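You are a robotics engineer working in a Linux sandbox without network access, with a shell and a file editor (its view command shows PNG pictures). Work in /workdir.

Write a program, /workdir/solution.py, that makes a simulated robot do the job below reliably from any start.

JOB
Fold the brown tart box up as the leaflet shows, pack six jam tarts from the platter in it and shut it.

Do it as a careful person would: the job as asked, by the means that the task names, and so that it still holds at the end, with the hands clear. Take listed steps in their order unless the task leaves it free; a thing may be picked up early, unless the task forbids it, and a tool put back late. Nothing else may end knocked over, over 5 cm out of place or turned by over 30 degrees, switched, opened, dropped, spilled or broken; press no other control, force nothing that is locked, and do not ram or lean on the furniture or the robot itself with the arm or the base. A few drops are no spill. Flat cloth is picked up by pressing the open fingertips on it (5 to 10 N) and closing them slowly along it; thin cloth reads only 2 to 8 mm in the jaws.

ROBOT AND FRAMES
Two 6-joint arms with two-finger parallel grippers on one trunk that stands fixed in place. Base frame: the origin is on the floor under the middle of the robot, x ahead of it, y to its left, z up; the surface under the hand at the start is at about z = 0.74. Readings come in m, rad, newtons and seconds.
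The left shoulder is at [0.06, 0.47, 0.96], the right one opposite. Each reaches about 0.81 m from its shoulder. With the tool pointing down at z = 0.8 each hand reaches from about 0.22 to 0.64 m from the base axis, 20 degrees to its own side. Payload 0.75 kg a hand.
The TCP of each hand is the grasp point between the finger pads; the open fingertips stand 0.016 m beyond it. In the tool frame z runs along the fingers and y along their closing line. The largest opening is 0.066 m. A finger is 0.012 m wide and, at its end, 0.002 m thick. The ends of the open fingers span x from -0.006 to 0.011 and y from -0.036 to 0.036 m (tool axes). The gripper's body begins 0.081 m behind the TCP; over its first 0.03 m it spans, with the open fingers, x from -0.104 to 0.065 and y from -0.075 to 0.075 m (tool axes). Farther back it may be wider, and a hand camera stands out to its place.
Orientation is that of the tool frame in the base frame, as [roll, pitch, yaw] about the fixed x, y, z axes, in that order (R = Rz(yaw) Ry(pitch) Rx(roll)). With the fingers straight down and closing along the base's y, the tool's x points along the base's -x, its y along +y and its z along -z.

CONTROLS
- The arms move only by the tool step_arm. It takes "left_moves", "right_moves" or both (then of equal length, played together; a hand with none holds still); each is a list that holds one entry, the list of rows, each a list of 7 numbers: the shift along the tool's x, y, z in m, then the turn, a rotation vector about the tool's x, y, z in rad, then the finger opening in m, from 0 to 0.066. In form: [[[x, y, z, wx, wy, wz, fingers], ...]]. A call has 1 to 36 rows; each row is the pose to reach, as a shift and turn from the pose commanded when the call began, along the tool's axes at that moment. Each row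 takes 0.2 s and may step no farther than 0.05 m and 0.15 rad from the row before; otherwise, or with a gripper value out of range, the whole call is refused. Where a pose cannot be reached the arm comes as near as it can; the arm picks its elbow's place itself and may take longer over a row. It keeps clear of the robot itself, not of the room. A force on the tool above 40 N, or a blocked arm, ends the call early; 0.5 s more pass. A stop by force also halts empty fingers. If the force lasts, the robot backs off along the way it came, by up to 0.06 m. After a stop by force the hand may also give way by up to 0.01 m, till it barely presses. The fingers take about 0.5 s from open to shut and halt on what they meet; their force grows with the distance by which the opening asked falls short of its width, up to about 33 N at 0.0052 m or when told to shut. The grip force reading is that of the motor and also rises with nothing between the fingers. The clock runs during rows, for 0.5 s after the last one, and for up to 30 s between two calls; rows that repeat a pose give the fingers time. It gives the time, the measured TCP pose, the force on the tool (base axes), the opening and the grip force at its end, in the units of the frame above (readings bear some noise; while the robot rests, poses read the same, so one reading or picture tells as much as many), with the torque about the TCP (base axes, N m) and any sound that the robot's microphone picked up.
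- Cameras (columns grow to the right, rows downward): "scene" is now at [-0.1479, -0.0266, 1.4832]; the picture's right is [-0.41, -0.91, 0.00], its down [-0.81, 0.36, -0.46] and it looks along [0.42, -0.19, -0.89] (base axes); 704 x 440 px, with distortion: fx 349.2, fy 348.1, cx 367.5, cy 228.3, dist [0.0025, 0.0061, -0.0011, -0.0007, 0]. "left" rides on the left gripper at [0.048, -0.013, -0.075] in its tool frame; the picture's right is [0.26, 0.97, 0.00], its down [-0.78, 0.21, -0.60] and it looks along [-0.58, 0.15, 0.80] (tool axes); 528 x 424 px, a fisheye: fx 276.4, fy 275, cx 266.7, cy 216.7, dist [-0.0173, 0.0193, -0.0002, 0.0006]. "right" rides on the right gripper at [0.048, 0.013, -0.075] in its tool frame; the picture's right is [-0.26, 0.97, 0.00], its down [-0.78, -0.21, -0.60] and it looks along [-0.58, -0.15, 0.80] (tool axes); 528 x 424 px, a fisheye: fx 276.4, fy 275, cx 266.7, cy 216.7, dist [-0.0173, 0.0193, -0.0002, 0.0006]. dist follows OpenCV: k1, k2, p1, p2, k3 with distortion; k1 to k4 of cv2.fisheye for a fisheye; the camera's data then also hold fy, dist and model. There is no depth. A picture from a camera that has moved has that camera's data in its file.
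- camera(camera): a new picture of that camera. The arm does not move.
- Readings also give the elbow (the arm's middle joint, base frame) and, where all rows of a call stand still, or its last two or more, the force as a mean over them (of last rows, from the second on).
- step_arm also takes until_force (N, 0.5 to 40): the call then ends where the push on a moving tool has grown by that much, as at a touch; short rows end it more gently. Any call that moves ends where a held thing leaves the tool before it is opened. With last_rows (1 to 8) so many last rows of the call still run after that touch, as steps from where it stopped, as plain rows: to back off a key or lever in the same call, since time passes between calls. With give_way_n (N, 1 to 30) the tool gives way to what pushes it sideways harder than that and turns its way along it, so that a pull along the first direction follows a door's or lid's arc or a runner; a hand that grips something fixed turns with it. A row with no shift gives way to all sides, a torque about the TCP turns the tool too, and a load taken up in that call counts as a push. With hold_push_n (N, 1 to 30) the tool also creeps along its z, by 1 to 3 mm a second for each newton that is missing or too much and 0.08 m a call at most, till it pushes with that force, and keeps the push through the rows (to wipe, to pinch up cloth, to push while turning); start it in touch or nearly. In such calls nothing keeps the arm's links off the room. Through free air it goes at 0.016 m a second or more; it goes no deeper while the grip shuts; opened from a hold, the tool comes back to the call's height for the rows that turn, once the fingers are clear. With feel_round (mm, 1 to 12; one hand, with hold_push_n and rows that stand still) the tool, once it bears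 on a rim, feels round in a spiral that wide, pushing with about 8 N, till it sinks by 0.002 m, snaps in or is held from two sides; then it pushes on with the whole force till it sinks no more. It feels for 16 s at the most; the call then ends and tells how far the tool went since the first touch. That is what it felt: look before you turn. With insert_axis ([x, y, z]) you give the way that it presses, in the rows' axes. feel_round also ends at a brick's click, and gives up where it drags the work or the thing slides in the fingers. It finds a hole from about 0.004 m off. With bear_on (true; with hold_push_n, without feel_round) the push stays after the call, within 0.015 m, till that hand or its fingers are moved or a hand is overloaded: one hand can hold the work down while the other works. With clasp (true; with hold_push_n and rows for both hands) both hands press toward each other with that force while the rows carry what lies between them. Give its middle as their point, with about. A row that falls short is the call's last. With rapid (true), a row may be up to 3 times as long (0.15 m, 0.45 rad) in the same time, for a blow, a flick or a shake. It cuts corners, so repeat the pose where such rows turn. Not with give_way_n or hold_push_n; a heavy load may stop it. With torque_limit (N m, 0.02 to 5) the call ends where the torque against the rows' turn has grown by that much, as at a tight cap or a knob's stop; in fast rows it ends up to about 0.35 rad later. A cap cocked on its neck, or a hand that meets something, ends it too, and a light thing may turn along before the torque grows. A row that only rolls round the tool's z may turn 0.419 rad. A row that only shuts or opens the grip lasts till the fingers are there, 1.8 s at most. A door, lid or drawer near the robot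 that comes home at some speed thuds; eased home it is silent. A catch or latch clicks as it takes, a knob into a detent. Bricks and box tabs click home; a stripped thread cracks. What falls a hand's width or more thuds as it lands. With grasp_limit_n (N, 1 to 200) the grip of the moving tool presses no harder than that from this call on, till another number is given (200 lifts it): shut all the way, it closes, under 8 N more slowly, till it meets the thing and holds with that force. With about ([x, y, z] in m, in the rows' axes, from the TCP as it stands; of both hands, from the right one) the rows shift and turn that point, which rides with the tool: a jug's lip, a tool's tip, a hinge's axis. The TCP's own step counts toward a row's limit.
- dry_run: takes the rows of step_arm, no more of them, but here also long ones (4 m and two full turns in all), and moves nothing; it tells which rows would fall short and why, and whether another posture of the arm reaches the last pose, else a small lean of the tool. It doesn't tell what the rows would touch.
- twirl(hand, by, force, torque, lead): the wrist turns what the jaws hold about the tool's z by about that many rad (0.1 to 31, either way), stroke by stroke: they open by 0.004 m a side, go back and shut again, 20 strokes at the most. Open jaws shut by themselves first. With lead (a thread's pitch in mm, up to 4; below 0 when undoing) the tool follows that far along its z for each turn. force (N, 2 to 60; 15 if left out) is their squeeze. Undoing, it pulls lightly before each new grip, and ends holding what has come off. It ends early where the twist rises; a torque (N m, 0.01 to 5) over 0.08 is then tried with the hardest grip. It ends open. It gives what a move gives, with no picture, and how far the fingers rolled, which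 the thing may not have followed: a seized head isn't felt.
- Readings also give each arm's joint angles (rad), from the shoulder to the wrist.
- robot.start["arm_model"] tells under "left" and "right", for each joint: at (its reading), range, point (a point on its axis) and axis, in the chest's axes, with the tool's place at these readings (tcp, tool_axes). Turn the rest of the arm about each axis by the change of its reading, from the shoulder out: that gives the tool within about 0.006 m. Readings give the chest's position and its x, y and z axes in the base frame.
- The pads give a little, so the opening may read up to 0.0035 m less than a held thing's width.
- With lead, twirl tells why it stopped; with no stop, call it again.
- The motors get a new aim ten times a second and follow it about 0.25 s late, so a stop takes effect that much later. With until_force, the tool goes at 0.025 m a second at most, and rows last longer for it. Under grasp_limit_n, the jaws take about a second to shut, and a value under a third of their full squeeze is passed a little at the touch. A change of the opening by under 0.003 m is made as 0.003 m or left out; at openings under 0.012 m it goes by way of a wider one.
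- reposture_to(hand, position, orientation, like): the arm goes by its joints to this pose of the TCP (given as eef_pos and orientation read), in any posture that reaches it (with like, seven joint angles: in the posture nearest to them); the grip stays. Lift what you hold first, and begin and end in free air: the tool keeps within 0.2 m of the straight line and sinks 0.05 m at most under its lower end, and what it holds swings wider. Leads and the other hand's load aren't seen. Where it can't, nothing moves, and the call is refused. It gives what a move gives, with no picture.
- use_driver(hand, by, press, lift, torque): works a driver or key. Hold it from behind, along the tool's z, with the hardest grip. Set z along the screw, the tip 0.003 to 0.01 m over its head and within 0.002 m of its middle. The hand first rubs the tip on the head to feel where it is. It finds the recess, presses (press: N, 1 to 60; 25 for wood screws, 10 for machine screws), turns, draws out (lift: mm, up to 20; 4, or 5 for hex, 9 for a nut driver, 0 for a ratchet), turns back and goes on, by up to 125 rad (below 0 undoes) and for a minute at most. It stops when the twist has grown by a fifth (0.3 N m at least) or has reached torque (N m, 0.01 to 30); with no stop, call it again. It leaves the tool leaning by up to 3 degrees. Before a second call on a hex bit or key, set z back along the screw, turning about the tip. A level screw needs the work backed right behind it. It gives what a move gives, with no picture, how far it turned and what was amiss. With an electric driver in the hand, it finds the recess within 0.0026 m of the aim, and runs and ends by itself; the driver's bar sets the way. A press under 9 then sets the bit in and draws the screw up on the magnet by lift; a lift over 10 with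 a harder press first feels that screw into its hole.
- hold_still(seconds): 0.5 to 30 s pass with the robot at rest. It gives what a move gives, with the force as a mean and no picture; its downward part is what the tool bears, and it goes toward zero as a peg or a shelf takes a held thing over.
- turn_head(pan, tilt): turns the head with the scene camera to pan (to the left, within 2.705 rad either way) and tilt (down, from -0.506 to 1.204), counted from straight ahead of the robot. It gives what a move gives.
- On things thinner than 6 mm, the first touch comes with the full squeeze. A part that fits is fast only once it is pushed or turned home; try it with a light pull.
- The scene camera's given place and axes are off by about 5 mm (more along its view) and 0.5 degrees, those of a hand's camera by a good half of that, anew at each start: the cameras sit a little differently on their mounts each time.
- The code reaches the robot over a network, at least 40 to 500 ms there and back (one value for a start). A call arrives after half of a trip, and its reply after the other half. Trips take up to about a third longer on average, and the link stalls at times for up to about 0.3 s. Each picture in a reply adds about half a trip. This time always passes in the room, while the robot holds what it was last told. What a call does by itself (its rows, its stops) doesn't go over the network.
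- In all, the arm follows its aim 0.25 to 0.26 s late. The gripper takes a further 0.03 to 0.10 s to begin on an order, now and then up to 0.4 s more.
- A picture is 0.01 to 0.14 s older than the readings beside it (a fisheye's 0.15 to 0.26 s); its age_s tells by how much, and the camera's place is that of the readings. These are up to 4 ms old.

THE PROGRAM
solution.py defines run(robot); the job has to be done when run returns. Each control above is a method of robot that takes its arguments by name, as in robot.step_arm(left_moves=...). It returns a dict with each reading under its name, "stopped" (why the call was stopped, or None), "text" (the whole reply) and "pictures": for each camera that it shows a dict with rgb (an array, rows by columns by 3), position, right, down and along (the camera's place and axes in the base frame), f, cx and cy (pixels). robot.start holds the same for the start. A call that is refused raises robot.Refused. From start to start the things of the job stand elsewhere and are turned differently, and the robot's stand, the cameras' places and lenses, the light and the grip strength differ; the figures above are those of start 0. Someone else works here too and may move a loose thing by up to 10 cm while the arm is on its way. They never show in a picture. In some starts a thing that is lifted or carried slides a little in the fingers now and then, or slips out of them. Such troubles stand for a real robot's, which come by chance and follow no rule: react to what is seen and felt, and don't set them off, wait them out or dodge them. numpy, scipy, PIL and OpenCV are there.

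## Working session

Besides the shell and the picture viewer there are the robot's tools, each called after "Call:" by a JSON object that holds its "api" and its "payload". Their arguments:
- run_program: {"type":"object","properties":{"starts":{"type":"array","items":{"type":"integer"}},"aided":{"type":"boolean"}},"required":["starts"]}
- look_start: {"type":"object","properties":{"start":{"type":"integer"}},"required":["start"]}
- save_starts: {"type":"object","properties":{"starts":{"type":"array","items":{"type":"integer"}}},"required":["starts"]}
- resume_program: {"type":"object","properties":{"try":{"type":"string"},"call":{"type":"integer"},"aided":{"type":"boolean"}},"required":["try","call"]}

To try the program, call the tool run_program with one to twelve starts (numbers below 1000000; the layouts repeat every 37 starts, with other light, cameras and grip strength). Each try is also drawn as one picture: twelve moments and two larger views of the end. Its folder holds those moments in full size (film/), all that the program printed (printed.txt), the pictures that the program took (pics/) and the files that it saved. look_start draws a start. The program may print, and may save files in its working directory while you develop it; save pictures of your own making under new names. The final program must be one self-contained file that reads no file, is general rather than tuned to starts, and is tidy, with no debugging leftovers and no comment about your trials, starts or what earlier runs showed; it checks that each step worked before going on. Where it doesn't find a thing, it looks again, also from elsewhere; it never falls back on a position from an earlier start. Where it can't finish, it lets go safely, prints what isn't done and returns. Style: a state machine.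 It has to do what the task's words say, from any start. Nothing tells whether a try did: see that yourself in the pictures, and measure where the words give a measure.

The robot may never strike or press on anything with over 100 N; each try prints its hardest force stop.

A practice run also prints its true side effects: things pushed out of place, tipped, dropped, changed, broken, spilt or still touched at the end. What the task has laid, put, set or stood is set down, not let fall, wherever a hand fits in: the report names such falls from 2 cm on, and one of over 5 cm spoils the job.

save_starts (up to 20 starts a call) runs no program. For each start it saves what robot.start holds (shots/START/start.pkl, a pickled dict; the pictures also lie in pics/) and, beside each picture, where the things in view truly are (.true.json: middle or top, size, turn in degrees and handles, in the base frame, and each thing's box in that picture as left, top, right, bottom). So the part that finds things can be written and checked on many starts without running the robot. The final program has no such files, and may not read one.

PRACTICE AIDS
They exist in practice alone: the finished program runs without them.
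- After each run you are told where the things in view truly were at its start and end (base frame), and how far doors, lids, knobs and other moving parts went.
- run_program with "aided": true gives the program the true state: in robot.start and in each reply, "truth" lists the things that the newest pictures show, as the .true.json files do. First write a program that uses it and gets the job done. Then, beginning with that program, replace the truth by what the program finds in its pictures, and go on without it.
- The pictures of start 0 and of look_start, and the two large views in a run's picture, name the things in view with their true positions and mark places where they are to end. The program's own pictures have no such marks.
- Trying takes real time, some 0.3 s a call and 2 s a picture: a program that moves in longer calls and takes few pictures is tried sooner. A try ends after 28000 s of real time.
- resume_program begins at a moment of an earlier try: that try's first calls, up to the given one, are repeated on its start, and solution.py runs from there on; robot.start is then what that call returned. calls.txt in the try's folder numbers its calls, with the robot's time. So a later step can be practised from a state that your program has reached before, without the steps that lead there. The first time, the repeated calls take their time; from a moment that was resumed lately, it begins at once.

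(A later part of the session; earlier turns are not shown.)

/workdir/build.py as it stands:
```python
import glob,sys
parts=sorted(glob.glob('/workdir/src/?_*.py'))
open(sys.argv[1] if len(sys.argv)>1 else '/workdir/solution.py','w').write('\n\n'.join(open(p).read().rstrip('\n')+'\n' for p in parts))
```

```bash
cd /workdir && sed -n '94,172p;305,395p' runs/152_start33/log.txt | sed -E 's/ +/ /g; s/\[ /[/g; s/\. / /g; s/\.\]/]/g; s/ miss//' | grep -v "arrive\|fingers\| do " | cut -c1-220 | head -120; cat t/nr.py
```

```text
 104 177.0 == raise_sides
 104 177.0 > push_aside leaflet
 136 255.7 fit s [75] at [279.8 -238 -21.9] err [-4.2 -3 -0.9] fs71/71 fbe8/7
 136 255.7 fit s [75] at [279.3 -237.6 -21.8] err [-4.7 -2.6 -0.8] fs71/71 fbe8/7
 136 255.7 fit s [75] at [279.8 -238 -21.9] err [-4.2 -3 -0.9] fs71/71 fbe8/7
 136 255.7 fit s [75] at [279.3 -237.5 -21.8] err [-4.7 -2.5 -0.8] fs71/71 fbe8/7
 136 255.7 fit s [75] at [279.8 -238.1 -21.9] err [-4.2 -3.1 -0.9] fs71/71 fbe8/7 ns10
 136 255.7 fit s [75] at [279.8 -238 -21.9] err [-4.2 -3 -0.9] fs71/71 fbe8/7
 136 255.7 > push_aside platter
 167 327.1 fit s [75] at [279.8 -238 -21.9] err [-4.2 -3 -0.9] fs71/71 fbe8/7
 167 327.1 fit s [75] at [279.8 -238.1 -21.9] err [-4.2 -3.1 -0.9] fs71/71 fbe8/7 ns8
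 167 327.1 > move_box [395 -210 -194.7]
 170 339.1 fit sr [73 91] at [279.9 -238.4 -21.8] err [-4.1 -3.4 -0.8] fs71/71 fbe8/7
 170 339.1 fit sr [73 92] at [279.4 -237.8 -21.7] err [-4.6 -2.8 -0.7] fs71/71 fbe8/7
 170 339.1 fit sr [73 92] at [279.8 -238.2 -21.8] err [-4.2 -3.2 -0.8] fs71/71 fbe8/7
 170 339.1 fit sr [73 92] at [279.3 -237.7 -21.6] err [-4.7 -2.7 -0.6] fs71/71 fbe8/7
 170 339.1 fit sr [73 92] at [279.9 -238.3 -21.8] err [-4.1 -3.3 -0.8] fs71/71 fbe8/7
 170 339.1 fit sr [73 91] at [279.9 -238.4 -21.8] err [-4.1 -3.4 -0.8] fs71/71 fbe8/7
 180 356.9 fit sr [73 98] at [281.9 -236.6 -11.7] err [-4.1 -3.6 -0.7] fs71/71 fbe8/7
 180 356.9 fit sr [73 98] at [281.9 -236.4 -11.7] err [-4.1 -3.4 -0.7] fs71/71 fbe8/7
 180 356.9 fit sr [74 98] at [281.9 -236.6 -11.7] err [-4.1 -3.6 -0.7] fs71/71 fbe8/7
 180 356.9 fit sr [74 98] at [281.9 -236.4 -11.7] err [-4.1 -3.4 -0.7] fs71/71 fbe8/7
 180 356.9 fit sr [74 98] at [281.9 -236.6 -11.7] err [-4.1 -3.6 -0.7] fs71/71 fbe8/7
 180 356.9 fit sr [73 98] at [281.8 -236.6 -11.7] err [-4.2 -3.6 -0.7] fs71/71 fbe8/7
 183 363.7 fit sr [78 100] at [281.6 -236.8 -11.9] err [-4.4 -3.8 -0.9] fs71/71 fbe8/7
 183 363.7 fit sr [78 100] at [281.6 -236.8 -11.9] err [-4.4 -3.8 -0.9] fs71/71 fbe8/7
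 183 363.7 fit sr [78 100] at [281.6 -236.8 -11.9] err [-4.4 -3.8 -0.9] fs71/71 fbe8/7
 192 378.1 fit sr [100 100] at [392 -207.2 -18.9] err [-5 -4.2 -0.9] fs70/70 fbe8/7
 192 378.1 > move_box [395 -210 -194.7]
 195 383.1 fit sr [100 100] at [392 -206.9 -18.9] err [-5 -3.9 -0.9] fs70/70 fbe8/7
 204 395.4 fit sr [100 100] at [374 -206.3 -17.7] err [-4 -4.3 -0.7] fs70/70 fbe8/7
 207 398.5 fit sr [100 100] at [374.1 -206.3 -17.6] err [-3.9 -4.3 -0.6] fs70/70 fbe8/7
 217 412.6 fit sr [100 100] at [372.5 -204.5 -12.6] err [-4.5 -3.5 -0.6] fs70/71 fbe8/7
 220 415.7 fit sr [100 100] at [372.7 -204.6 -12.6] err [-4.3 -3.6 -0.6] fs70/71 fbe8/7
 229 428.0 fit sr [100 100] at [393 -204.6 -13.6] err [-4 -3.6 -0.6] fs70/71 fbe8/7
 229 428.0 > pinch_up -1 -1 ear
 232 433.1 fit sr [100 99] at [392.6 -203.5 -13.6] err [-4.4 -2.5 -0.6] fs70/71 fbe8/7
 244 453.9 fit sr [100 95] at [393.1 -202.8 -13.8] err [-4.9 -2.8 -0.8] fs70/71 fbe8/7 nbe19/21
 443 805.4 == learn_left_arm
 445 809.9 > calibrate left
 448 815.1 fit sl [100 95] at [357.4 -203 -10.9] err [-5.6 -2 -0.9] fs70/70 ffe62/62 fbe63/63 ns69/70 nfe64/64 nbe60/59
 451 819.0 fit sl [99 97] at [357.2 -202.8 -10.8] err [-5.8 -1.8 -0.8] fs70/70 ffe62/62 fbe63/63 ns69/70 nfe64/64 nbe60/59
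 454 824.0 fit sl [100 97] at [357.2 -202.8 -10.8] err [-5.8 -1.8 -0.8] fs69/70 ffe62/62 fbe63/63 ns69/70 nfe64/64 nbe60/59
 454 824.0 < calibrate 3
 454 824.0 == square_back_ears
 454 824.0 > hold_box_down
 457 827.6 fit sl [100 95] at [357.9 -202.7 -10.9] err [-5.1 -1.7 -0.9] fs69/70 ffe62/62 fbe63 ns69/70 nfe64/64 nbe60
 462 836.1 > squeeze_ear 1 165
 465 841.2 fit sr [97 95] at [357.8 -202.8 -10.8] err [-5.2 -1.8 -0.8] fs69/70 ffe62/62 fbe64/63 ns69/70 nfe64/64 nbe60
 473 858.2 fit sr [95 88] at [357.5 -203.3 -11 ] err [-4.5 -2.3 -0 ] fs70/71 ffe62/62 fbe89/91 ns69 nfe64/64 nbe60
 473 858.2 == square_back_ears
 473 858.2 > move_box [395 -210 -194.7]
 478 874.1 fit sr [100 100] at [357 -203.4 -11 ] err [-5 -2.4 -0 ] fs70/71 ffe62 fbe89/91 ns70/70 nfe64/64 nbe60/59
 486 886.2 fit sr [100 99] at [394.8 -207.6 -10.9] err [-5.2 -2.6 -0.9] fs70/71 ffe62 fbe89/90 ns70/71 nfe64/64 nbe60/59
 486 886.2 fit sr [100 99] at [394.8 -207.6 -10.9] err [-5.2 -2.6 -0.9] fs70/71 ffe62 fbe89/90 ns70/71 nfe64/64 nbe60/59
 486 886.2 > hold_box_down
 490 896.6 fit sl [100 99] at [395.4 -207.3 -11 ] err [-4.6 -2.3 -1 ] fs70/71 ffe62/62 fbe89 ns70/71 nfe64/64 nbe60
 493 902.6 > squeeze_ear -1 165
 496 905.7 fit sr [100 100] at [394.4 -208.3 -10.9] err [-5.6 -2.3 0.1] fs71 ffe62/62 fbe89 ns70/71 nfe64/64 nbe60/59
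 496 905.7 fit sr [100 100] at [394.4 -208.4 -10.9] err [-5.6 -2.4 0.1] fs71 ffe62/62 fbe90 ns70/71 nfe64/64 nbe60/59
 505 924.7 fit sr [99 100] at [395 -208.7 -10.7] err [-6 -2.7 -0.7] fs71 ffe62/62 fbe89 ns70/71 nfe64/64 nbe87/90
 505 924.7 == square_back_ears
 507 933.7 == break_creases
 507 933.7 > move_box [335 -210 -124.9]
 510 937.7 fit sr [99 100] at [394.9 -208.6 -10.6] err [-5.1 -3.6 -0.6] fs71 ffe62/62 fbe90 ns70/71 nfe64/64 nbe87/90
 519 951.1 fit sr [99 99] at [336.6 -208.8 -7.1] err [-5.4 -2.8 -0.1] fs70 ffe62/61 fbe90 ns70/71 nfe64/64 nbe87/90
 519 951.1 > break_front_crease
 519 951.1 > hold_box_down
 523 961.0 fit sl [100 97] at [337.1 -208.1 -7.1] err [-4.9 -2.1 -0.1] fs71/70 ffe62/61 fbe90 ns70/71 nfe64/64 nbe88
 532 974.8 fit sr [95 99] at [336.8 -208.8 -7.1] err [-5.2 -2.8 -0.1] fs70/70 ffe62/61 fbe90/90 ns70/71 nfe64/64 nbe88
 542 997.7 fit sr [100 96] at [336.7 -211 -6.4] err [-5.3 -3 -0.4] fro19/21 fs70/71 ffe62/62 fbe90/90 ns70 nfe65 nbe88/90
 542 997.7 == break_creases
 542 997.7 > move_box [380 -275 -232.4]
 545 1001.8 fit sr [100 100] at [336.4 -210.6 -6.3] err [-5.6 -2.6 -0.3] fro21/21 top3 fs71/71 ffe62/62 fbe90/90 ns70 nfe66 nbe88/90
 555 1016.9 fit sr [99 81] at [379.6 -270.8 -14.1] err [-6.4 -2.8 -0.1] fro20/15* top3 fs71/71 ffe62/62 fbe90/90 ns70 nfe66 nbe88/90
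 555 1016.9 fit sr [99 100] at [379.6 -270.8 -14.2] err [-6.4 -2.8 -0.2] fro20/15 top3 inn-13 fs71/71 ffe62/62 fbe90/90 ns70 nfe66 nbe88/90
 555 1016.9 > curl_inner_wall
 558 1024.1 fit sr [87 88] at [379.5 -270.5 -14.3] err [-6.5 -2.5 -0.3] fro18/15 top7/0* inn-13/0* fs71/71 ffe62/62 fbe90 ns70/66 nfe66/64 nbe88
 558 1024.1 fit sr [87 88] at [379.5 -270.5 -14.3] err [-6.5 -2.5 -0.3] fro18/15 top7/0* inn-13/0* fs70/71 ffe62/62 fbe90 ns70/66 nfe66/64 nbe88
 568 1042.8 fit sr [100 93] at [379.8 -282 -12.4] err [-6.2 -2 -0.4] fro13/13 inn59/58 fs71/71 ffe62/62 fbe90 ns70/66 nfe66/64 nbe88/90
 568 1042.8 == break_creases
 568 1042.8 > break_back_crease
 571 1049.5 fit sr [100 89] at [380.1 -282.6 -12.4] err [-5.9 -2.6 -0.4] fro13/13 inn58/58 fs71/71 ffe62/62 fbe90 ns70/66 nfe66/64 nbe88/90
 578 1066.5 fit sr [93 88] at [390.5 -275.6 -8 ] err [-6.5 -2.6 -1 ] fro13/13 inn58/58 bac23 fs71/71 ffe62/62 fbe90 ns70/71 nfe65/64 nbe88/89
 578 1066.5 == break_creases
 578 1066.5 == close_front
 578 1066.5 PRINT Trying again, as there is no room to work on the box.
 582 1085.4 fit s [93] at [390.3 -275.3 -8.1] err [-6.7 -2.3 -1.1] fro13/13 inn58/58 bac24 fs70/71 ffe62/62 fbe89 ns70/71 nfe65/64 nbe88/89
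 582 1085.4 == break_creases
from common import *
import sol
f=sorted(glob.glob('/workdir/runs/%s/ck/%04d_*.pkl'%(sys.argv[1],int(sys.argv[2]))))[-1]
n,job=pickle.load(open(f,'rb'));sc=job.scene
print(f,sc.estimate.place/[MM,MM,DEG],{k:round(v) for k,v in sc.angles.items()},sc.stage,sc.cramped,sc.pushed,np.array(sc.bench_from)*1000)
print('platter',sc.platter.centre*1000,np.arctan2(sc.platter.axes[1,0],sc.platter.axes[0,0])/DEG,'leaflet',sc.leaflet.centre*1000,np.arctan2(sc.leaflet.axes[1,0],sc.leaflet.axes[0,0])/DEG)
R=eval(sys.argv[3]);room=room_for_box(sc);S=eval(sys.argv[4])
print('here',[[bool(r.posture(sc.frame,sc.obstacles,spare=s,gap=g)) for s,g in((0.004,.004),(0,.004),(0,-1))] for r in R],room(sc.estimate.place))
for yaw in eval(sys.argv[5]):
    print('yaw',yaw)
    for y in eval(sys.argv[7]):
        row=[]
        for x in eval(sys.argv[6]):
            p=np.array([x*MM,y*MM,yaw*DEG]);rm=room(p,S.nearest)
            row.append('%4d'%(max(rm*1000,-99))+''.join('+' if r.posture(table_frame(p),sc.obstacles,spare=.002) else 'o' if r.posture(table_frame(p),sc.obstacles,spare=.002,gap=-1) else '-' for r in R))
        print(y,*row)
```

```bash
cd /workdir && ls runs/152_start33 runs/152_start33/ck | head -80; cat src/g_room.py src/d_things.py
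```

```text
runs/152_start33:
calls.txt
ck
film
film.png
log.txt
pics
printed.txt
rec
solution.py

runs/152_start33/ck:
0000_0.0_survey.pkl
0006_8.6_learn_right_arm.pkl
0023_36.2_raise_sides.pkl
0039_65.3_raise_sides.pkl
0061_101.3_raise_sides.pkl
0076_125.2_raise_sides.pkl
0091_149.8_raise_sides.pkl
0104_177.0_raise_sides.pkl
0244_453.9_raise_sides.pkl
0269_497.1_raise_sides.pkl
0291_534.5_raise_sides.pkl
0316_575.5_raise_sides.pkl
0339_613.2_raise_sides.pkl
0352_636.8_raise_sides.pkl
0376_677.6_fold_ears.pkl
0376_677.6_raise_sides.pkl
0395_720.6_fold_ears.pkl
0406_740.9_fold_ears.pkl
0418_764.7_fold_ears.pkl
0443_805.4_fold_ears.pkl
0443_805.4_learn_left_arm.pkl
0454_824.0_square_back_ears.pkl
0473_858.2_square_back_ears.pkl
0505_924.7_square_back_ears.pkl
0507_933.7_break_creases.pkl
0542_997.7_break_creases.pkl
0568_1042.8_break_creases.pkl
0578_1066.5_break_creases.pkl
0578_1066.5_close_front.pkl
0582_1085.4_break_creases.pkl
0582_1085.4_close_front.pkl
0585_1099.7_break_creases.pkl
0585_1099.7_close_front.pkl
0588_1113.4_break_creases.pkl
0588_1113.4_close_front.pkl
0591_1127.0_break_creases.pkl
0591_1127.0_close_front.pkl
0594_1140.8_break_creases.pkl
0594_1140.8_close_front.pkl
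0597_1153.9_break_creases.pkl
0597_1153.9_close_front.pkl
0600_1167.0_break_creases.pkl
0600_1167.0_close_front.pkl
0603_1180.7_break_creases.pkl
0603_1180.7_close_front.pkl
0606_1192.8_break_creases.pkl
0606_1192.8_close_front.pkl
# ---------------------------------------------------------------- keeping clear

def lattice(low, high, spacing=25):
    """Points (m) over the faces of a block that is given in mm."""
    ticks = [np.linspace(a, b, int(abs(b - a) / spacing) + 2) for a, b in zip(low, high)]
    points = np.array(list(itertools.product(*ticks)))
    return points[((points == low) | (points == high)).any(1)] * MM


HAND_BODY = np.vstack([lattice((-21, -76, -99), (28, 76, -76)), lattice((-40, -28, -135), (10, 28, -99), 40),
                       lattice((-115, -22, -135), (-62, 22, -95)), lattice((42, -23, -92), (63, 23, -71), 50),
                       lattice((-25, -30, -215), (25, 30, -160), 60)])
FINGER = np.array([(x0 + (x1 - x0) * t, y0 + (y1 - y0) * t, 16.2 - 68.2 * t) for t in np.linspace(0, 1, 11)
                   for x0, x1 in ((-1, -29), (9.3, 26)) for y0, y1 in ((0, 4), (3, 26))]) * MM
TIP_CENTRE = np.array([4.15, 0, 16.2]) * MM
LINK_RADIUS = 0.035


def hand_points(position, axes, width):
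    finger = FINGER + [0, width / 2, 0]
    return position + np.vstack([finger, finger * [1, -1, 1], HAND_BODY]) @ axes.T


def arm_points(hand, q, width):
    """Points over the hand and along the links, and how thick the arm is at each."""
    position, axes, joints, _ = chain(hand, q)
    links = np.vstack([np.linspace(joints[1], joints[2], 5)[2:], np.linspace(joints[2], joints[3], 8)])
    points = np.vstack([hand_points(position, axes, width), links])
    return points, LINK_RADIUS * (np.arange(len(points)) >= len(points) - len(links))


class Block:
    """An obstacle."""

    def __init__(self, centre, axes, half):
        self.centre, self.axes, self.half = np.asarray(centre, float), axes, np.asarray(half, float)

    def distance(self, points):
        beyond = abs((points - self.centre) @ self.axes) - self.half
        return np.linalg.norm(np.maximum(beyond, 0), axis=-1) + np.minimum(beyond.max(-1), 0)


class Tart:
    """A tart that stands at a spot, as an obstacle."""

    def __init__(self, spot):
        self.spot = spot

    def distance(self, points):
        offset = points - self.spot - TART_HEIGHT / 2 * EZ
        beyond = np.stack([np.hypot(offset[..., 0], offset[..., 1]) - TART_RADIUS,
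                           abs(offset[..., 2]) - TART_HEIGHT / 2], -1)
        return np.linalg.norm(np.maximum(beyond, 0), axis=-1) + np.minimum(beyond.max(-1), 0)


TABLE = Block((0, 0, TABLE_Z - 0.5), np.eye(3), (2, 2, 0.5))
SHOULDER_PLATE = Block((-0.115, 0, 0.832), np.eye(3), (0.3, 0.65, 0.013))


def box_blocks(poses, margin=0.0):
    blocks = []
    for name, (r, t) in poses.items():
        low, high = PANELS[name].outline.min(0), PANELS[name].outline.max(0)
        blocks.append(Block(t + r @ [*(low + high) / 2, 0], r, np.r_[(high - low) / 2, HALF_CARD] + margin))
    return blocks


def box_points(poses):
    """Points along the edges of the box's panels."""
    return np.vstack([EDGE_POINT[EDGE_PANEL == i][::3] @ poses[name][0].T + poses[name][1]
                      for i, name in enumerate(NAMES)])


def clearance(hand, postures, width, blocks, other=None):
    """For each posture, how near the arm comes to the blocks, to the other arm and, fingers apart, to the table."""
    arms = [arm_points(hand, q, w) for q, w in zip(postures, np.broadcast_to(width, len(postures)))]
    points, thick = np.array([a[0] for a in arms]), arms[0][1]
    gaps = np.min([block.distance(points) for block in blocks], axis=0)
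    body = slice(2 * len(FINGER), None)
    gaps[:, body] = np.minimum(gaps[:, body], points[:, body, 2] - TABLE_Z)
    if other is not None:
        apart, nearest = cKDTree(other[0]).query(points)
        gaps = np.minimum(gaps, apart - other[1][nearest] - 0.012)
    return (gaps - thick).min(1)


def find_route(hand, start, goal, width, blocks, other):
    """A free way between two postures: direct, or drawn back or raised at the ends, or by way of a rest pose."""
    def lead_outs(q):
        position, axes = forward(hand, q)
        ways = [[]]
        for shift in (-0.05 * axes[:, 2], 0.07 * EZ, 0.07 * EZ - 0.05 * axes[:, 2], 0.16 * EZ,
                      0.14 * EZ - 0.08 * unit((position - shoulder(hand)) * [1, 1, 0])):
            way = follow(hand, q, line((position, axes), (position + shift, axes), 0.04))
            if way is not None and abs(np.diff([q] + way, axis=0)).max() < 0.5:
                ways.append(way)
        return ways

    ends = clearance(hand, [start, goal], width, blocks, other)
    high = [inverse(hand, np.array([x, SIDE[hand] * y, 1.06]), DOWN) for x, y in ((0.33, 0.4), (0.3, 0.2))]
    routes = []
    for out, back, via in itertools.product(lead_outs(start), lead_outs(goal), [None] + high):
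        a, b = ([start] + out)[-1], ([goal] + back)[-1]
        stops = [a, b] if via is None else [a, np.r_[via[:3], (a[3] + b[3]) / 2, via[4], (a[5] + b[5]) / 2], b]
        length = len(out) + len(back) + 9 * abs(np.diff(stops, axis=0)).max(1).sum()
        routes.append((length, out, stops, ([goal] + back)[-2::-1] if back else []))
    routes.sort(key=lambda route: route[0])
    for berth, (_, out, stops, back) in itertools.product((0.03, 0.015), routes):
        route = out + [q for a, b in zip(stops, stops[1:]) for q in swing(hand, a, b)] + back
        growth = np.arange(len(route)) * berth / 7.5
        needed = np.minimum(berth, np.minimum(ends[0] + growth, ends[1] + growth[::-1]) - 0.002)
        if (clearance(hand, route, width, blocks, other) > needed).all():
            return route
    raise Trouble(f"the {hand} hand finds no free way")
# ---------------------------------------------------------------- finding things

BENCH = ((-0.05, -1.0), (1.0, 0.75))
PLATTER_HALF = np.array([0.085, 0.135])
PLATTER_HEIGHT, TART_HEIGHT, TART_RADIUS = 0.010, 0.021, 0.025
LEAFLET_SIZE, LEAFLET_LEAN = (0.42, 0.297), 18 * DEG


def bench_palette(picture):
    """The table's and the card's chroma, from a view of the whole bench."""
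    points = Plan((0.2, -0.65), (0.65, 0.4), 0.006, TABLE_Z).points
    matt, colours = picture.colours_at(points, 0.5), picture.colours_at(points)
    table = np.median(matt[matt[:, 0] < np.percentile(matt[:, 0], 25) + 0.08], axis=0)
    warmer = colours[(colours[:, 0] > table[0] + 0.15) & (colours[:, 1] < table[1] - 0.02)]
    step = np.median(warmer, axis=0) - table if len(warmer) > 50 else np.array([0.26, -0.08])
    return table, table + step * max(1, 0.25 / step[0])


def find_blank(picture):
    """How well the flat blank is seen, its place and its turn."""
    plan = Plan(*BENCH, 0.004, TABLE_Z)
    evidence = plan.view(picture, (picture.card - picture.table) * picture.clear)
    return plan.match(evidence, [panel.outline for panel in PANELS.values()], np.arange(-180, 180, 3) * DEG)


def find_platter(picture):
    """How well the platter is seen, its place and its turn."""
    plan = Plan(*BENCH, 0.004, TABLE_Z + PLATTER_HEIGHT)
    wood = ramp(picture.warm, 0.5, 0.9) * np.maximum(1 - picture.card, ramp(picture.shade, -0.25, -0.5))
    evidence = plan.view(picture, (wood - picture.table) * picture.clear)
    return plan.match(evidence, [PLATTER_HALF * [[1, 1], [1, -1], [-1, -1], [-1, 1]]], np.arange(-90, 90, 3) * DEG)


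def find_tarts(picture, low, high, base):
    """Places of the tarts that stand at a height within a region, the plainest first: jam in a ring of crust."""
    plan = Plan(low, high, 0.001 if picture.fisheye else 0.002, base + TART_HEIGHT)
    clear = plan.view(picture, picture.clear)
    blue = np.clip(plan.view(picture, picture.blue), -0.7, 0.8)
    ticks = np.arange(-int(TART_RADIUS / plan.step), int(TART_RADIUS / plan.step) + 1) * plan.step
    radius, bearing = np.hypot(ticks, ticks[:, None]), np.arctan2(ticks, ticks[:, None])
    jam, crust = (radius > 0.010) & (radius < 0.017), (radius > 0.0195) & (radius < 0.024)

    def mean(layer, part):
        return cv2.filter2D(layer, -1, (part / part.sum()).astype(np.float32), borderType=cv2.BORDER_CONSTANT)

    sectors = [abs(wrap(bearing - k * np.pi / 4)) < np.pi / 6 for k in range(8)]
    contrast = np.sort([(mean(blue, jam & part) - mean(blue, crust & part)) * (mean(clear, (jam | crust) & part) > 0.9)
                        for part in sectors], axis=0)
    score = contrast[1:6].mean(0) * (mean(plan.view(picture, picture.warm), jam | crust) > 0.9)
    found = []
    while score.max() > 0.22 and len(found) < 12:
        spot = plan.points[np.unravel_index(score.argmax(), score.shape)]
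        apart = np.linalg.norm(plan.points - spot, axis=-1)
        weight = np.maximum(score - 0.6 * score.max(), 0) * (apart < 0.008)
        found.append((score.max(), np.r_[np.average(plan.points[..., :2], (0, 1), weight), base]))
        score[apart < 0.036] = 0
    return [spot for strength, spot in found if strength > 0.35 * found[0][0]]


def leaflet_axes(yaw):
    """Toward its back, along its foot and up its face."""
    return rot_z(yaw) @ rot_y(LEAFLET_LEAN)


def find_leaflet(picture):
    """How well the leaflet is seen, the middle of its foot and its turn."""
    paper = ramp(picture.blue, 0.1, 0.25) * ramp(picture.warm, 1.1, 0.85) * ramp(picture.shade, -0.6, -0.4)
    paper = morph(morph(paper, cv2.MORPH_OPEN, 3), cv2.MORPH_CLOSE, 13)
    evidence = ((2 * paper - 1) * picture.clear).astype(np.float32)
    (width, height), t = LEAFLET_SIZE, np.linspace(0.05, 0.95, 10)

    def frame(inset):
        left, right, bottom, top = inset - width / 2, width / 2 - inset, inset, height - inset
        return np.array([(0, left + (right - left) * s, z) for s in t for z in (bottom, top)]
                        + [(0, y, bottom + (top - bottom) * s) for s in t for y in (left, right)])

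    best = (0, np.array([0.62, -0.2]), 0)
    for reach, turn, count, inset in ((0.5, 45, 41, 0.025), (0.04, 8, 11, 0.014), (0.012, 3, 9, 0.008)):
        ticks = np.linspace(-reach, reach, count)
        feet = np.array([(*best[1] + (dx, dy), TABLE_Z) for dx in ticks[abs(ticks) < 0.3] for dy in ticks])
        options = []
        for yaw in best[2] + np.linspace(-turn, turn, min(count, 19)) * DEG:
            inner, outer = (read_map(evidence, picture.project(feet[:, None] + frame(d) @ leaflet_axes(yaw).T)).mean(1)
                            for d in (inset, -inset))
            k = (inner - outer).argmax()
            options.append(((inner[k] - outer[k]) / 2, feet[k, :2], yaw))
        best = max(options, key=lambda option: option[0])
    return best
```

```bash
cd /workdir/t && python ../build.py /workdir/t/sol.py 2>&1 | tail -2; cat common.py | head -20; time python nr.py 152_start33 578 "sol.front_reaches()" "sol.FRONT" "(-25,-18,-12,-6,0)" "range(350,430,10)" "range(-280,-130,15)"
```

```text
import os,sys,pickle,glob,time,json
os.system('python /workdir/build.py /workdir/t/sol.py');sys.path.insert(0,'/workdir/t')
from sol import *
np.set_printoptions(precision=1,suppress=True,linewidth=220)
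TN={'left side':'far side','right side':'near side','left front ear':'far front ear','right front ear':'near front ear','left back ear':'far back ear','right back ear':'near back ear','front wall':'front','wall top':'top','inner wall':'inner','back wall':'back','lid':'lid','lid flap':'flap','left lid wing':'far wing','right lid wing':'near wing'}
def overlay(rgb,sight,s=1.5,crop=True):
    p=sight.picture
    if p.camera=='scene': s*=2
    im=cv2.resize(np.array(rgb),None,fx=s,fy=s,interpolation=cv2.INTER_CUBIC)
    for u,m,o in zip(sight.pixels,sight.strength,sight.outline):
        cv2.circle(im,tuple(int(round(a)) for a in (u+.5)*s-.5),1,((0,0,255) if o else (0,255,255)) if m>.15 else (255,255,255) if m==0 else (255,0,0),-1)
    if p.camera=='scene':
        c=(np.median(sight.pixels,0)*s).astype(int);w,h=int(264*s/2),int(212*s/2)
        im=cv2.copyMakeBorder(im,h,h,w,w,0)[c[1]:c[1]+2*h,c[0]:c[0]+2*w][h//2:h//2+h,w//2:w//2+w]
    return im
def grid(ims,cols,out='/tmp/m.png'):
    h=max(i.shape[0] for i in ims);w=max(i.shape[1] for i in ims);W=np.zeros((h*((len(ims)+cols-1)//cols),w*cols,3),np.uint8)
    for k,i in enumerate(ims): W[h*(k//cols):h*(k//cols)+i.shape[0],w*(k%cols):w*(k%cols)+i.shape[1]]=i
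    cv2.imwrite(out,W[...,::-1])
/workdir/runs/152_start33/ck/0578_1066.5_close_front.pkl [ 390.5 -275.6   -8. ] {'front': 13, 'top': 1, 'inner': 58, 'back': 23, 'lid': -2, 'flap': 0, 'far side': 71, 'far front ear': 62, 'far back ear': 90, 'far wing': 0, 'near side': 70, 'near front ear': 65, 'near back ear': 88, 'near wing': 0} FRONT True {'platter', 'leaflet'} [  54.8 -720. ]
platter [390. 148. 740.] 48.0 leaflet [ 598.9 -396.8  867.3] -7.649999999999998
here [[False, False, True], [False, False, False], [True, True, True]] 0.014159849015377701
yaw -25
-280  -99+-+  -99+-+  -99+-+  -99o-+  -99o-o  -99o-o  -99o-o  -99o-o
-265  -99+-+  -99+-+  -99+-+  -99o-+  -99o-+  -99o-o  -99o-o  -99o-o
-250  -99+-+  -99+-+  -99+-+  -99o-+  -99o-+  -99o-o  -99o-o  -99o-o
-235  -99+o+  -99+++  -99+-+  -99+-+  -99o-+  -99o-o  -99o-o  -99o-o
-220  -99+o+  -99+++  -99+++  -99+++  -99o++  -99o++  -99o-+  -99o-+
-205  -99+o+  -99+++  -99+++  -99+++  -99o++  -99o++  -99o++  -99o++
-190  -99+o+  -99+++  -99+++  -99+++  -99o++  -99o++  -99o++  -99o++
-175  -99+o+  -99+-+  -99+-+  -99+-+  -99o-+  -99o-+  -99o-+  -99o--
-160  -99+-+  -99+-+  -99+-+  -99+-+  -99+-+  -99o-+  -99o--  -99o--
-145  -99+-+  -99+-+  -99+-+  -99+-+  -99+-+  -99o--  -99o--  -99o--
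yaw -18
-280  -99+-+  -99+-+  -99o-+  -99o-+  -99o-+    0o-+   -7o-o  -16o-o
-265  -99+-+  -99+-+  -99o-+  -99o-+  -99o-+    3o-+   -4o-o  -11o-o
-250  -99+-+  -99+-+  -99o-+  -99o-+  -99o-+    6o-+   -2o-o   -9o-o
-235  -99+o+  -99+o+  -99o-+  -99o-+  -99o-+   11o-+    2o-+   -5o-+
-220  -99+o+  -99+o+  -99+o+  -99o++  -99o++   15o-+    6o-+    0o-+
-205  -99+o+  -99+o+  -99+o+  -99o++  -99o++   19o++   10o++    1o++
-190  -99+o+  -99+o+  -99+o+  -99o++  -99o++   24o++   14o++    5o++
-175  -99+-+  -99+-+  -99+o+  -99o++  -99o++   22o++   18o++   10o+-
-160  -99+-+  -99+-+  -99+-+  -99o-+  -99o-+    7o++    7oo-    3oo-
-145  -99+-+  -99+-+  -99+-+  -99+-+  -99o-+    1o--    1oo-    1oo-
yaw -12
-280  -99+-+  -99o-+  -99o-+   31o-+   22o-+   12o-+    3o-+   -6o-o
-265  -99+-+  -99o-+  -99o-+   33o-+   23o-+   14o-+    5o-+   -4o-o
-250  -99+-+  -99o-+  -99o-+   35o-+   26o-+   17o-+    8o-+    0o-+
-235  -99+-+  -99o-+  -99o-+   39o-+   30o-+   20o-+   11o-+    1o-+
-220  -99+o+  -99+o+  -99oo+   42oo+   33o-+   23o-+   14o-+    4o-+
-205  -99+-+  -99+o+  -99oo+   45oo+   35o++   26o++   16o++    7o++
-190  -99+-+  -99+-+  -99oo+   41oo+   37o++   28o++   18o++    9o++
-175  -99+-+  -99+-+  -99o-+   27oo+   25o++   22o++   20o++   11o+-
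-160  -99+-+  -99+-+  -99o-+   12o-+   11o++    9o++    7o+-    6o+-
-145  -99+-+  -99+-+  -99+-+    3o-+    2o--    3o--    2o--    1o--
yaw -6
-280   45o-+   36o-+   26o-+   17o-+    8o-+   -1o-+  -10o-+  -20o-+
-265   47o-+   38o-+   28o-+   19o-+    9o-+    0o-+   -8o-+  -18o-+
-250   49o-+   40o-+   30o-+   21o-+   11o-+    2o-+   -6o-+  -16o-+
-235   51+-+   42o-+   32o-+   23o-+   13o-+    4o-+   -5o-+  -14o-+
-220   53+-+   43oo+   34o-+   25o-+   15o-+    6o-+   -3o-+  -12o-+
-205   55+-+   45o-+   36o-+   27o-+   17oo+    8oo+   -1o-+  -10o-+
-190   42+-+   41o-+   38o-+   28o-+   19o-+   10o-+    0o++   -8o++
-175   27+-+   26o-+   25o-+   25o-+   21o-+   11o-+    2o-+   -6o+-
-160   13+-+   12+-+   11o-+   10o-+    9o-+    8o-+    4o--   -4o--
-145    3+-+    3+-+    3o-+    1o-+    3o-+    2o--    1o--   -3o--
yaw 0
-280   27o-+   17o-+    8o-+   -1o-+  -10o-+  -19o-+  -29o-+  -38o-+
-265   29o-+   19o-+   10o-+    0o-+   -8o-+  -18o-+  -27o-+  -36o-+
-250   30o-+   21o-+   12o-+    2o-+   -6o-+  -16o-+  -25o-+  -35o-+
-235   32o-+   23o-+   13o-+    4o-+   -4o-+  -14o-+  -23o-+  -33o-+
-220   34o-+   25o-+   15o-+    6o-+   -2o-+  -12o-+  -21o-+  -31o-+
-205   36o-+   27o-+   17o-+    8o-+   -1o-+  -10o-+  -19o-+  -29o-+
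-190   34o-+   29o-+   19o-+   10o-+    0o-+   -8o-+  -18o-+  -27o++
-175   19+-+   19o-+   20o-+   12o-+    2o-+   -6o-+  -16o-+  -25o-+
-160    6+-+    6o-+    8o-+    5o-+    4o-+   -4o-+  -14o--  -23o--
-145    3+-+    1o-+    1o-+    3o-+    1o-+   -2o--  -12o--  -21o--
real	0m7.939s
user	0m7.951s
sys	0m0.114s
```

View /workdir/runs/152_start33/film.png

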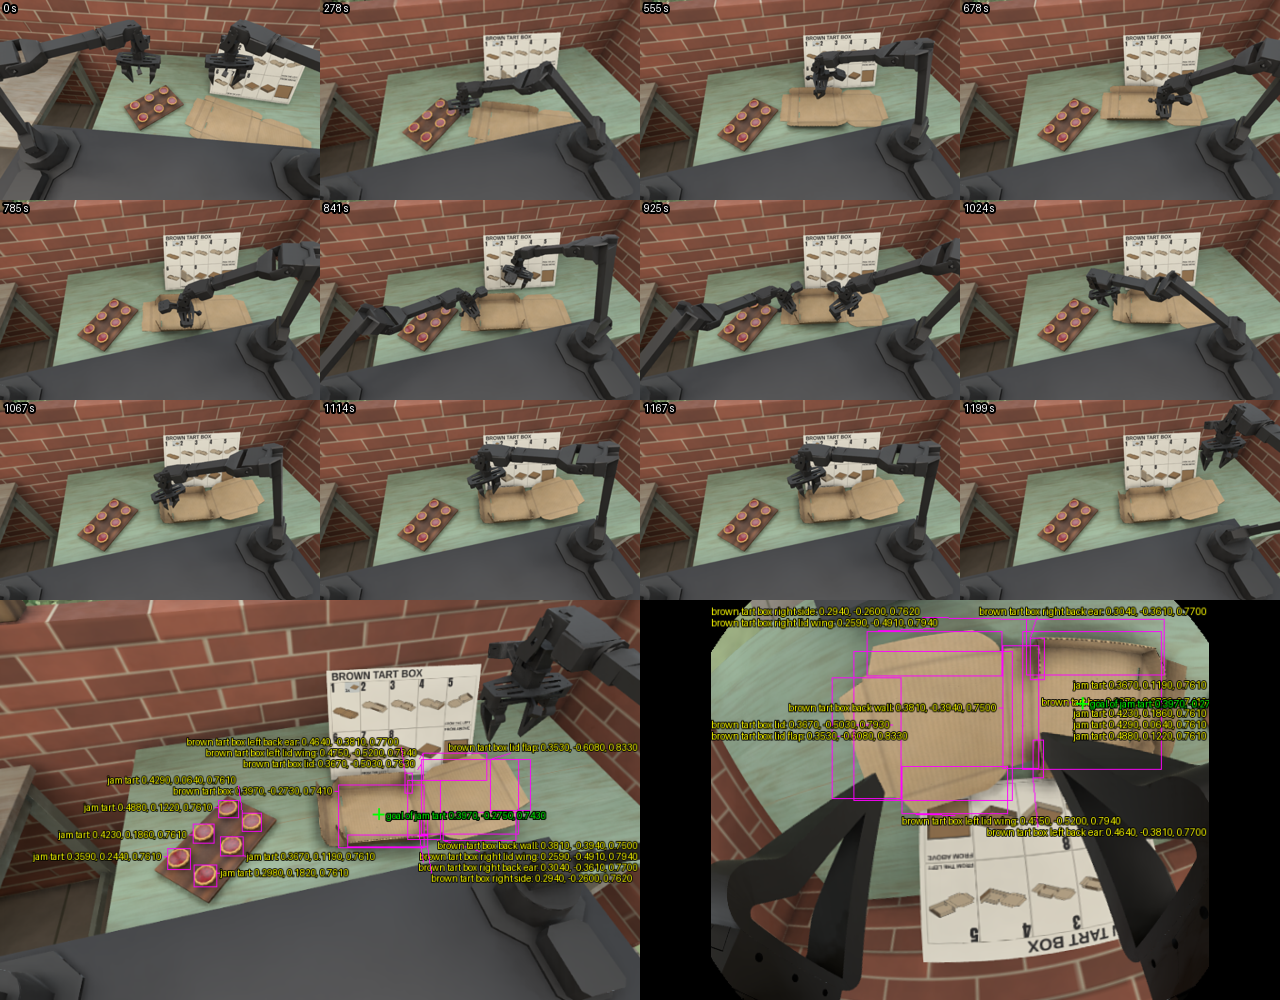

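```bash
cd /workdir && cat src/h_holds.py && sed -n 1,110p src/k_tray.py
```

```text
# ---------------------------------------------------------------- holds
# A hold is a place of the hand in the box's frame: in mm and degrees, with z counted from the table.

PIN = 32            # the push that pins the card to the table; friction in the joints takes about 12 N of it
FIRM = 200          # the hardest grip
REACH = 0.597       # from the shoulder to the wrist
BASE = table_frame((0, 0, 0))


def sind(angle):
    return np.sin(angle * DEG)


def cosd(angle):
    return np.cos(angle * DEG)


def heading(angle):
    return np.array([cosd(angle), sind(angle)])


def steps(start, end, size):
    """Even steps from one value to another, without the first."""
    return np.linspace(start, end, max(1, int(np.ceil(abs(end - start) / size - 1e-9))) + 1)[1:]


def blend(start, end, count):
    """Even steps from one row of values to another, both included."""
    return np.linspace(np.array(start, float), np.array(end, float), count + 1)


class Hold:
    def __init__(self, point, along, closing, width, finger=0, grip=None, push=0):
        """`point` is the end of the pad ahead (1) or behind (-1) along `closing`, or the middle (0).

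        `grip` is the opening asked for, if not `width`; `push` is a force, or just its downward part."""
        self.axes = tool_axes(np.asarray(along, float), np.asarray(closing, float))
        self.middle = np.asarray(point, float) - finger * width / 2 * self.axes[:, 1]
        self.width = width
        self.grip = width if grip is None else grip
        self.push = push

    def pose(self, frame, turned):
        axes = frame[1] @ self.axes * [turned, turned, 1]
        return frame[0] + frame[1] @ self.middle * MM - axes @ TIP_CENTRE, axes

    def but(self, **changes):
        hold = copy.copy(self)
        vars(hold).update(changes)
        return hold

    def moved(self, shift):
        return self.but(middle=self.middle + shift)

    def drawn_back(self, distance):
        return self.moved(-distance * self.axes[:, 2]).but(push=0)

    def opened(self, width):
        return self.but(width=width, grip=width, push=0)

    def swung(self, pivot, axis, angle):
        turn = rot(axis * angle * DEG)
        return self.but(axes=turn @ self.axes, middle=pivot + turn @ (self.middle - pivot))


class Seam:
    """The upright plane across a crease that lies on the table: u runs outward from the crease."""

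    def __init__(self, x, y, out, length=0.0):
        self.origin, self.out, self.length = np.array([x, y, 0.0]), np.asarray(out, float), length

    def point(self, u, z):
        return self.origin + u * self.out + z * EZ

    def toward(self, angle):
        return cosd(angle) * self.out + sind(angle) * EZ

    def hold(self, u, z, lean, width, **options):
        """The inner fingertip at (u, z), with the hand leaning inward."""
        return Hold(self.point(u, z), self.toward(lean - 90), self.toward(lean), width, -1, **options)

    def on_flap(self, angle, radius, crease=None, **options):
        """The fingers shut on the faces of the flap, with their ends at a radius from the crease."""
        crease = self.point(0, 1.5) if crease is None else crease
        return Hold(crease + radius * self.toward(angle), -self.toward(angle), self.toward(angle - 90), 3,
                    grip=0, **options)


def on_panel(name, angles, point, along, **options):
    """The fingers shut on the faces of a panel; the point and their direction are given as it lies flat."""
    r, t = panel_poses((np.zeros(3), np.eye(3)), angles)[name]
    return Hold(r @ point + t / MM, r @ along, r @ EZ, 3, grip=0, **options)


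def side_hold(s, angle, y, lean, radius, **options):
    """The fingers shut on a side wall from above, the wrist leaning toward the front."""
    return on_panel(SIDES[s] + " side", {SIDES[s] + " side": angle}, (s * (SIDE_X + radius), y, 0),
                    (-s * cosd(lean), -sind(lean), 0), **options)


def leaning(out, side):
    """Axes for fingers that close along y, with the wrist leaning out over the front and toward the near side."""
    turn = rot(-out * DEG * EX)
    return -(cosd(side) * turn @ EZ - sind(side) * EX), turn @ EY


class Reach:
    """The holds that outline a piece of work for one hand, and the ways round that the hand may take."""

    def __init__(self, hand, holds, ways=(1, -1)):
        self.hand, self.holds, self.ways = hand, holds, ways

    def posture(self, frame, blocks, other=None, near=None, spare=0.0, gap=0.004):
        """The way round and the posture in which the hand gets through best: (score, turned, joints) or None."""
        hand, best = self.hand, None
        for turned in self.ways:
            corners = [hold.pose(frame, turned) for hold in self.holds]
            if max(np.linalg.norm(p - WRIST_TO_TCP * r[:, 2] - shoulder(hand)) for p, r in corners) > REACH - spare:
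                continue
            poses, widths = corners[:1], [self.holds[0].width * MM]
            for a, b, hold in zip(corners, corners[1:], self.holds[1:]):
                poses += line(a, b, 0.06, 0.18)
                widths += [hold.width * MM] * (len(poses) - len(widths))
            path = follow(hand, inverse(hand, *poses[0]), poses)
            if path is None or np.array(path)[:, 4].min() < 0.18 + 4 * spare:
                continue
            slack, room = min(map(joint_margin, path)), clearance(hand, path, widths, blocks, other).min()
            if slack > 0.04 + 4 * spare and room > gap + spare:
                score = min(slack, 0.3) + 10 * min(room, 0.035) - 0.1 * abs(np.array(path)[:, 3]).max()
                score -= 0 if near is None else 0.04 * abs(path[0] - near).max()
                if best is None or score > best[0]:
                    best = (score, turned, path[0])
        return best


class Choice:
    """Ways to do one piece of work, the best first; each is a row of arguments for `reach_for`."""

    def __init__(self, reach_for, ways):
        self.ways, self.reaches = ways, [reach_for(*way) for way in ways]

    def posture(self, *arguments, **options):
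        return next(filter(None, (reach.posture(*arguments, **options) for reach in self.reaches)), None)

    def pick(self, scene):
        """The way to take where the box stands now, and its reach."""
        options = list(zip(self.ways, self.reaches))
        return next((option for spare in (0.004, 0) for option in options
                     if option[1].posture(scene.frame, scene.obstacles, spare=spare)), options[0])


class Work:
    """One hand at one piece of work."""

    def __init__(self, scene, reach, frame=None, blocks=None):
        self.scene, self.rig, self.hand = scene, scene.rig, reach.hand
        self.arm = self.rig.arms[self.hand]
        self.frame = scene.frame if frame is None else frame
        blocks = scene.obstacles if blocks is None else blocks
        other = scene.other_arm(self.hand)
        best = (reach.posture(self.frame, blocks, other, self.arm.aimed_joints)
                or reach.posture(self.frame, blocks, other, self.arm.aimed_joints, gap=-0.004))
        if best is None:
            raise Trouble(f"the {self.hand} hand can't work there")
        _, self.turned, self.posture = best
        self.last = reach.holds[0]

    @property
    def width(self):
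        return self.arm.width / MM

    def fingertip(self, finger=0):
        """Where the end of a pad truly is."""
        position, axes = self.arm.pose
        tip = position + axes @ (TIP_CENTRE + finger * self.turned * self.arm.width / 2 * EY)
        return (tip - self.frame[0]) @ self.frame[1] / MM

    def approach(self, hold, look=True):
        """Travels to a hold in free air, and looks at the box from there."""
        goal = inverse(self.hand, *hold.pose(self.frame, self.turned), self.posture)
        self.scene.travel(self.hand, goal, hold.grip * MM)
        self.last = hold
        if look:
            self.look()

    def look(self, spread=2 * MM):
        self.scene.look(self.hand, spread)
        frame = self.scene.frame
        if np.linalg.norm(frame[0] - self.frame[0]) + 0.2 * np.linalg.norm(frame[1][0] - self.frame[1][0]) > 0.04:
            raise Trouble("the box isn't where it was")
        self.frame = frame

    def reaches(self, hold):
        return follow(self.hand, self.arm.aimed_joints, [hold.pose(self.frame, self.turned)]) is not None

    def path(self, holds, step):
        poses, extras, last = [], [], self.arm.aimed_pose
        for hold in holds:
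            poses += line(last, hold.pose(self.frame, self.turned), step, 0.12)
            push = hold.push if np.isscalar(hold.push) else self.frame[1] @ hold.push
            extras += [(hold.grip * MM, push)] * (len(poses) - len(extras))
            last = poses[-1]
        joints = follow(self.hand, self.arm.aimed_joints, poses)
        if joints is None:
            raise Trouble(f"the {self.hand} hand can't reach its work")
        return [(q, *extra) for q, extra in zip(joints, extras)]

    def do(self, holds, squeeze=FIRM, rest=1, step=0.025):
        """Goes through the holds.  Returns False if it stopped because a held thing left the fingers."""
        stopped = self.rig.play({self.hand: self.path(holds, step)}, rest, grasp_limit_n=squeeze)
        self.last = holds[-1]
        if stopped and "left the tool" not in stopped:
            raise Trouble(f"the {self.hand} hand was stopped ({stopped})")
        return not stopped

    def carry(self, holds, squeeze=FIRM, rest=1, step=0.025):
        """Goes through holds in which the fingers have to keep what they hold."""
        if not self.do(holds, squeeze, rest, step):
            raise Trouble(f"the {self.hand} hand lost its hold")

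    def arrive(self, hold):
        """Goes to a hold that touches nothing, exactly."""
        self.do([hold])
        self.rig.settle(self.hand)

    def clamp(self, holds):
        """Goes through holds in which the fingers shut, and waits for them.  Returns whether they hold a panel."""
        self.do(holds, rest=2)
        if self.width > 4:
            self.do(holds[-1:] * 3)
        return 0.8 < self.width < 6.5

    def take_card(self, hold):
        """Shuts the fingers on a panel that stands between them."""
        if not self.clamp([hold.but(push=0)] * 3):
            raise Trouble(f"the {self.hand} hand missed the card")

    def let_go(self, width=24, distance=70):
        hold = self.last.opened(width)
        ease = [self.last.but(push=self.last.push / 2), self.last.but(push=0)] if np.any(self.last.push) else []
        self.do(ease + [hold] * 3 + [hold.drawn_back(distance)], rest=2)

    def lift_off(self, distance=80):
        """Takes the push off fingertips that press on something, and draws them back."""
        self.do([self.last.but(push=self.last.push / 2), self.last.moved(4 * EZ).but(push=0),
                 self.last.moved(4 * EZ).drawn_back(distance)], rest=2)
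# ---------------------------------------------------------------- the side walls and their ears

def ear_name(s, end):
    return f"{SIDES[s]} {'front' if end > 0 else 'back'} ear"


def pinch_seam(s, end, kind):
    """Where a flat flap is pinched up: an ear, the side wall by that ear's edge, or by its own edge."""
    ear, inset = (56.1, 5.5) if end > 0 else (51.4, 8)
    return {"ear": (Seam(s * 114, end * EAR_Y, end * EY, ear), inset),
            "lever": (Seam(s * SIDE_X, end * 106, s * EX, 41.6), 12),
            "wall": (Seam(s * SIDE_X, end * 70, s * EX, 43.5), 12)}[kind]


def pinch_reach(s, end, kind):
    seam, inset = pinch_seam(s, end, kind)
    return Reach("right", [seam.hold(-inset, z, lean, min(66, seam.length + inset + 5))
                           for z, lean in ((70, 0), (3.5, -3), (3.5, 20), (3.5, 40))])


def pinch_up(scene, s, end, kind):
    """One fingertip pins the card inside a crease; the other pad takes the flap's edge and rolls it up."""
    (seam, inset), fold = pinch_seam(s, end, kind), ear_name(s, end) if kind == "ear" else SIDES[s] + " side"
    squeeze, most = (5 if kind == "ear" else 10), (40 if kind == "wall" else 38)

    def pinned(lean, width, grip=None, push=PIN, z=3.5):
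        return seam.hold(-inset, z, lean, min(66, width), grip=grip, push=push)

    work = Work(scene, pinch_reach(s, end, kind))
    work.approach(pinned(0, seam.length + inset + 5, push=0, z=70))
    angle = scene.angles[fold]
    span = inset + seam.length * cosd(angle) + 1.5 * sind(angle)
    lean = -1.8 / (span + 5) / DEG
    work.arrive(pinned(lean, span + 5, push=0, z=7))
    scene.expect({ear_name(s, end): (scene.angles[ear_name(s, end)], 5), fold: (angle + 13, 9)})
    work.do([pinned(lean, span + 5, push=0, z=4)] + [pinned(lean, span + 5)] * 3
            + [pinned(lean, span, span - 8)] * 6, squeeze, rest=0)
    held = work.width
    kept = work.do([pinned(a, held - max(a, 0) * 0.08, held - 11) for a in steps(lean, 24, 3.5)], squeeze, rest=0)
    held, lean = work.width, 24
    if kept:
        kept = work.do([pinned(a, held - (a - 24) * 0.15, held - 12) for a in steps(24, most, 4)], 5)
        held, lean = work.width, most
    if kept:
        inset = (seam.origin - work.fingertip(-1)) @ seam.out
        work.do([pinned(a, held, held - 9, 0.7 * PIN) for a in steps(most, most - 20, 6)], 5, rest=0)
        lean = most - 20
    work.do([pinned(lean, held + 3, push=PIN / 2), pinned(lean, held + 6, push=0, z=6),
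             pinned(lean, held + 12, push=0, z=15), pinned(lean, held + 12, push=0, z=65)], 5, rest=2)
    scene.look("right", 6 * MM)


def wall_seam(s, end):
    return Seam(s * SIDE_X, end * EAR_Y, s * EX, 43.5)


def crease_reach(s, end):
    seam = wall_seam(s, end)
    return Reach("right", [seam.hold(-3, 70, 0, 52), seam.hold(-3, 5, 0, 52), seam.on_flap(115, 20),
                           seam.on_flap(137, 15)])


def crease_side(scene, s, end, most=137):
    """Clamps a raised side wall across its ear's hinge and folds it far over, so that it stays up."""
    seam, fold = wall_seam(s, end), SIDES[s] + " side"
    work = Work(scene, crease_reach(s, end))
    work.approach(seam.hold(-3, 70, 0, 52))
    angle = scene.angles[fold]
    wide, radius = seam.length * cosd(angle) + 14, max(seam.length * (1 - sind(angle)), 14)
    work.arrive(seam.hold(-3, 5.5, 0, wide))
    scene.expect({fold: (angle + 10, 12), ear_name(s, end): (10, 8)})
    if work.clamp([seam.hold(-3 + 1.5 * t, 5.5 + (radius - 5.5) * t * t, 0, wide + (3 - wide) * t,
                             grip=max(0, wide - (3 + wide) * t)) for t in steps(0, 1, 1 / 8)]):
        radius = work.fingertip()[2] - 8.5
        scene.expect({fold: (72, 6)})
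        work.do([seam.on_flap(a, radius) for a in [*steps(90, most - 6, 5), most - 6, *steps(most - 6, most, 2)]])
        work.do([seam.on_flap(a, radius + 5) for a in steps(most, 82, 6.5)], rest=0)
    work.let_go(26, 60)
    scene.look("right", 8 * MM)


# The sweeping fingertip's way round a corner, inward of the side wall and beyond its end, and the hand's lean.
SWEEP = ((-24, 7, 4), (-17, 16, 4), (-9, 23, 4), (0, 27, 4), (9, 27, 4), (17, 23, 5), (24, 16, 5), (29, 8, 6),
         (32, 0, 7), (34, -7, 8), (35, -13, 9), (35, -18, 10), (34, -22, 11))
SWEEP_BACK = ((33, -10, 9), (31, 4, 7), (29, 18, 6), (27, 30, 5))


def corner_hold(s, end, inward, beyond, lean, z=3.5, push=PIN, out=0.0):
    """One fingertip pins the floor near a corner; the other stands as from a pair of compasses.

    Both keep farther `out` while the second is outside a side wall that stands low."""
    span = np.array([-s * (inward - 30 + out * np.interp(inward, (-20, 15), (0, 1))), end * (beyond + 30), 0.0])
    seam = Seam(s * (SIDE_X - 30 + out), end * (EAR_Y - 30), unit(span))
    return seam.hold(0, z, lean, min(66, np.linalg.norm(span)), push=push)


def sweep_reach(s, end):
    return Reach("right", [corner_hold(s, end, *SWEEP[0], z=80)] + [corner_hold(s, end, *key) for key in SWEEP[::3]])


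def sweep_ear(scene, s, end):
    """Sweeps an ear round its hinge into the box."""
    def hold(key, z=3.5, push=0):
        return corner_hold(s, end, *key, z, push, np.clip(43.5 * cosd(scene.angles[side]) - 16, 0, 12))

    work, side = Work(scene, sweep_reach(s, end)), SIDES[s] + " side"
    work.approach(hold(SWEEP[0], 80))
    work.arrive(hold(SWEEP[0], 8))
    scene.expect({ear_name(s, end): (62, 12), side: (scene.angles[side], 4)})
    work.do([hold(SWEEP[0], 4)] + [hold(key, push=PIN - 2) for key in SWEEP[:1] + SWEEP + SWEEP[-1:] * 3]
```

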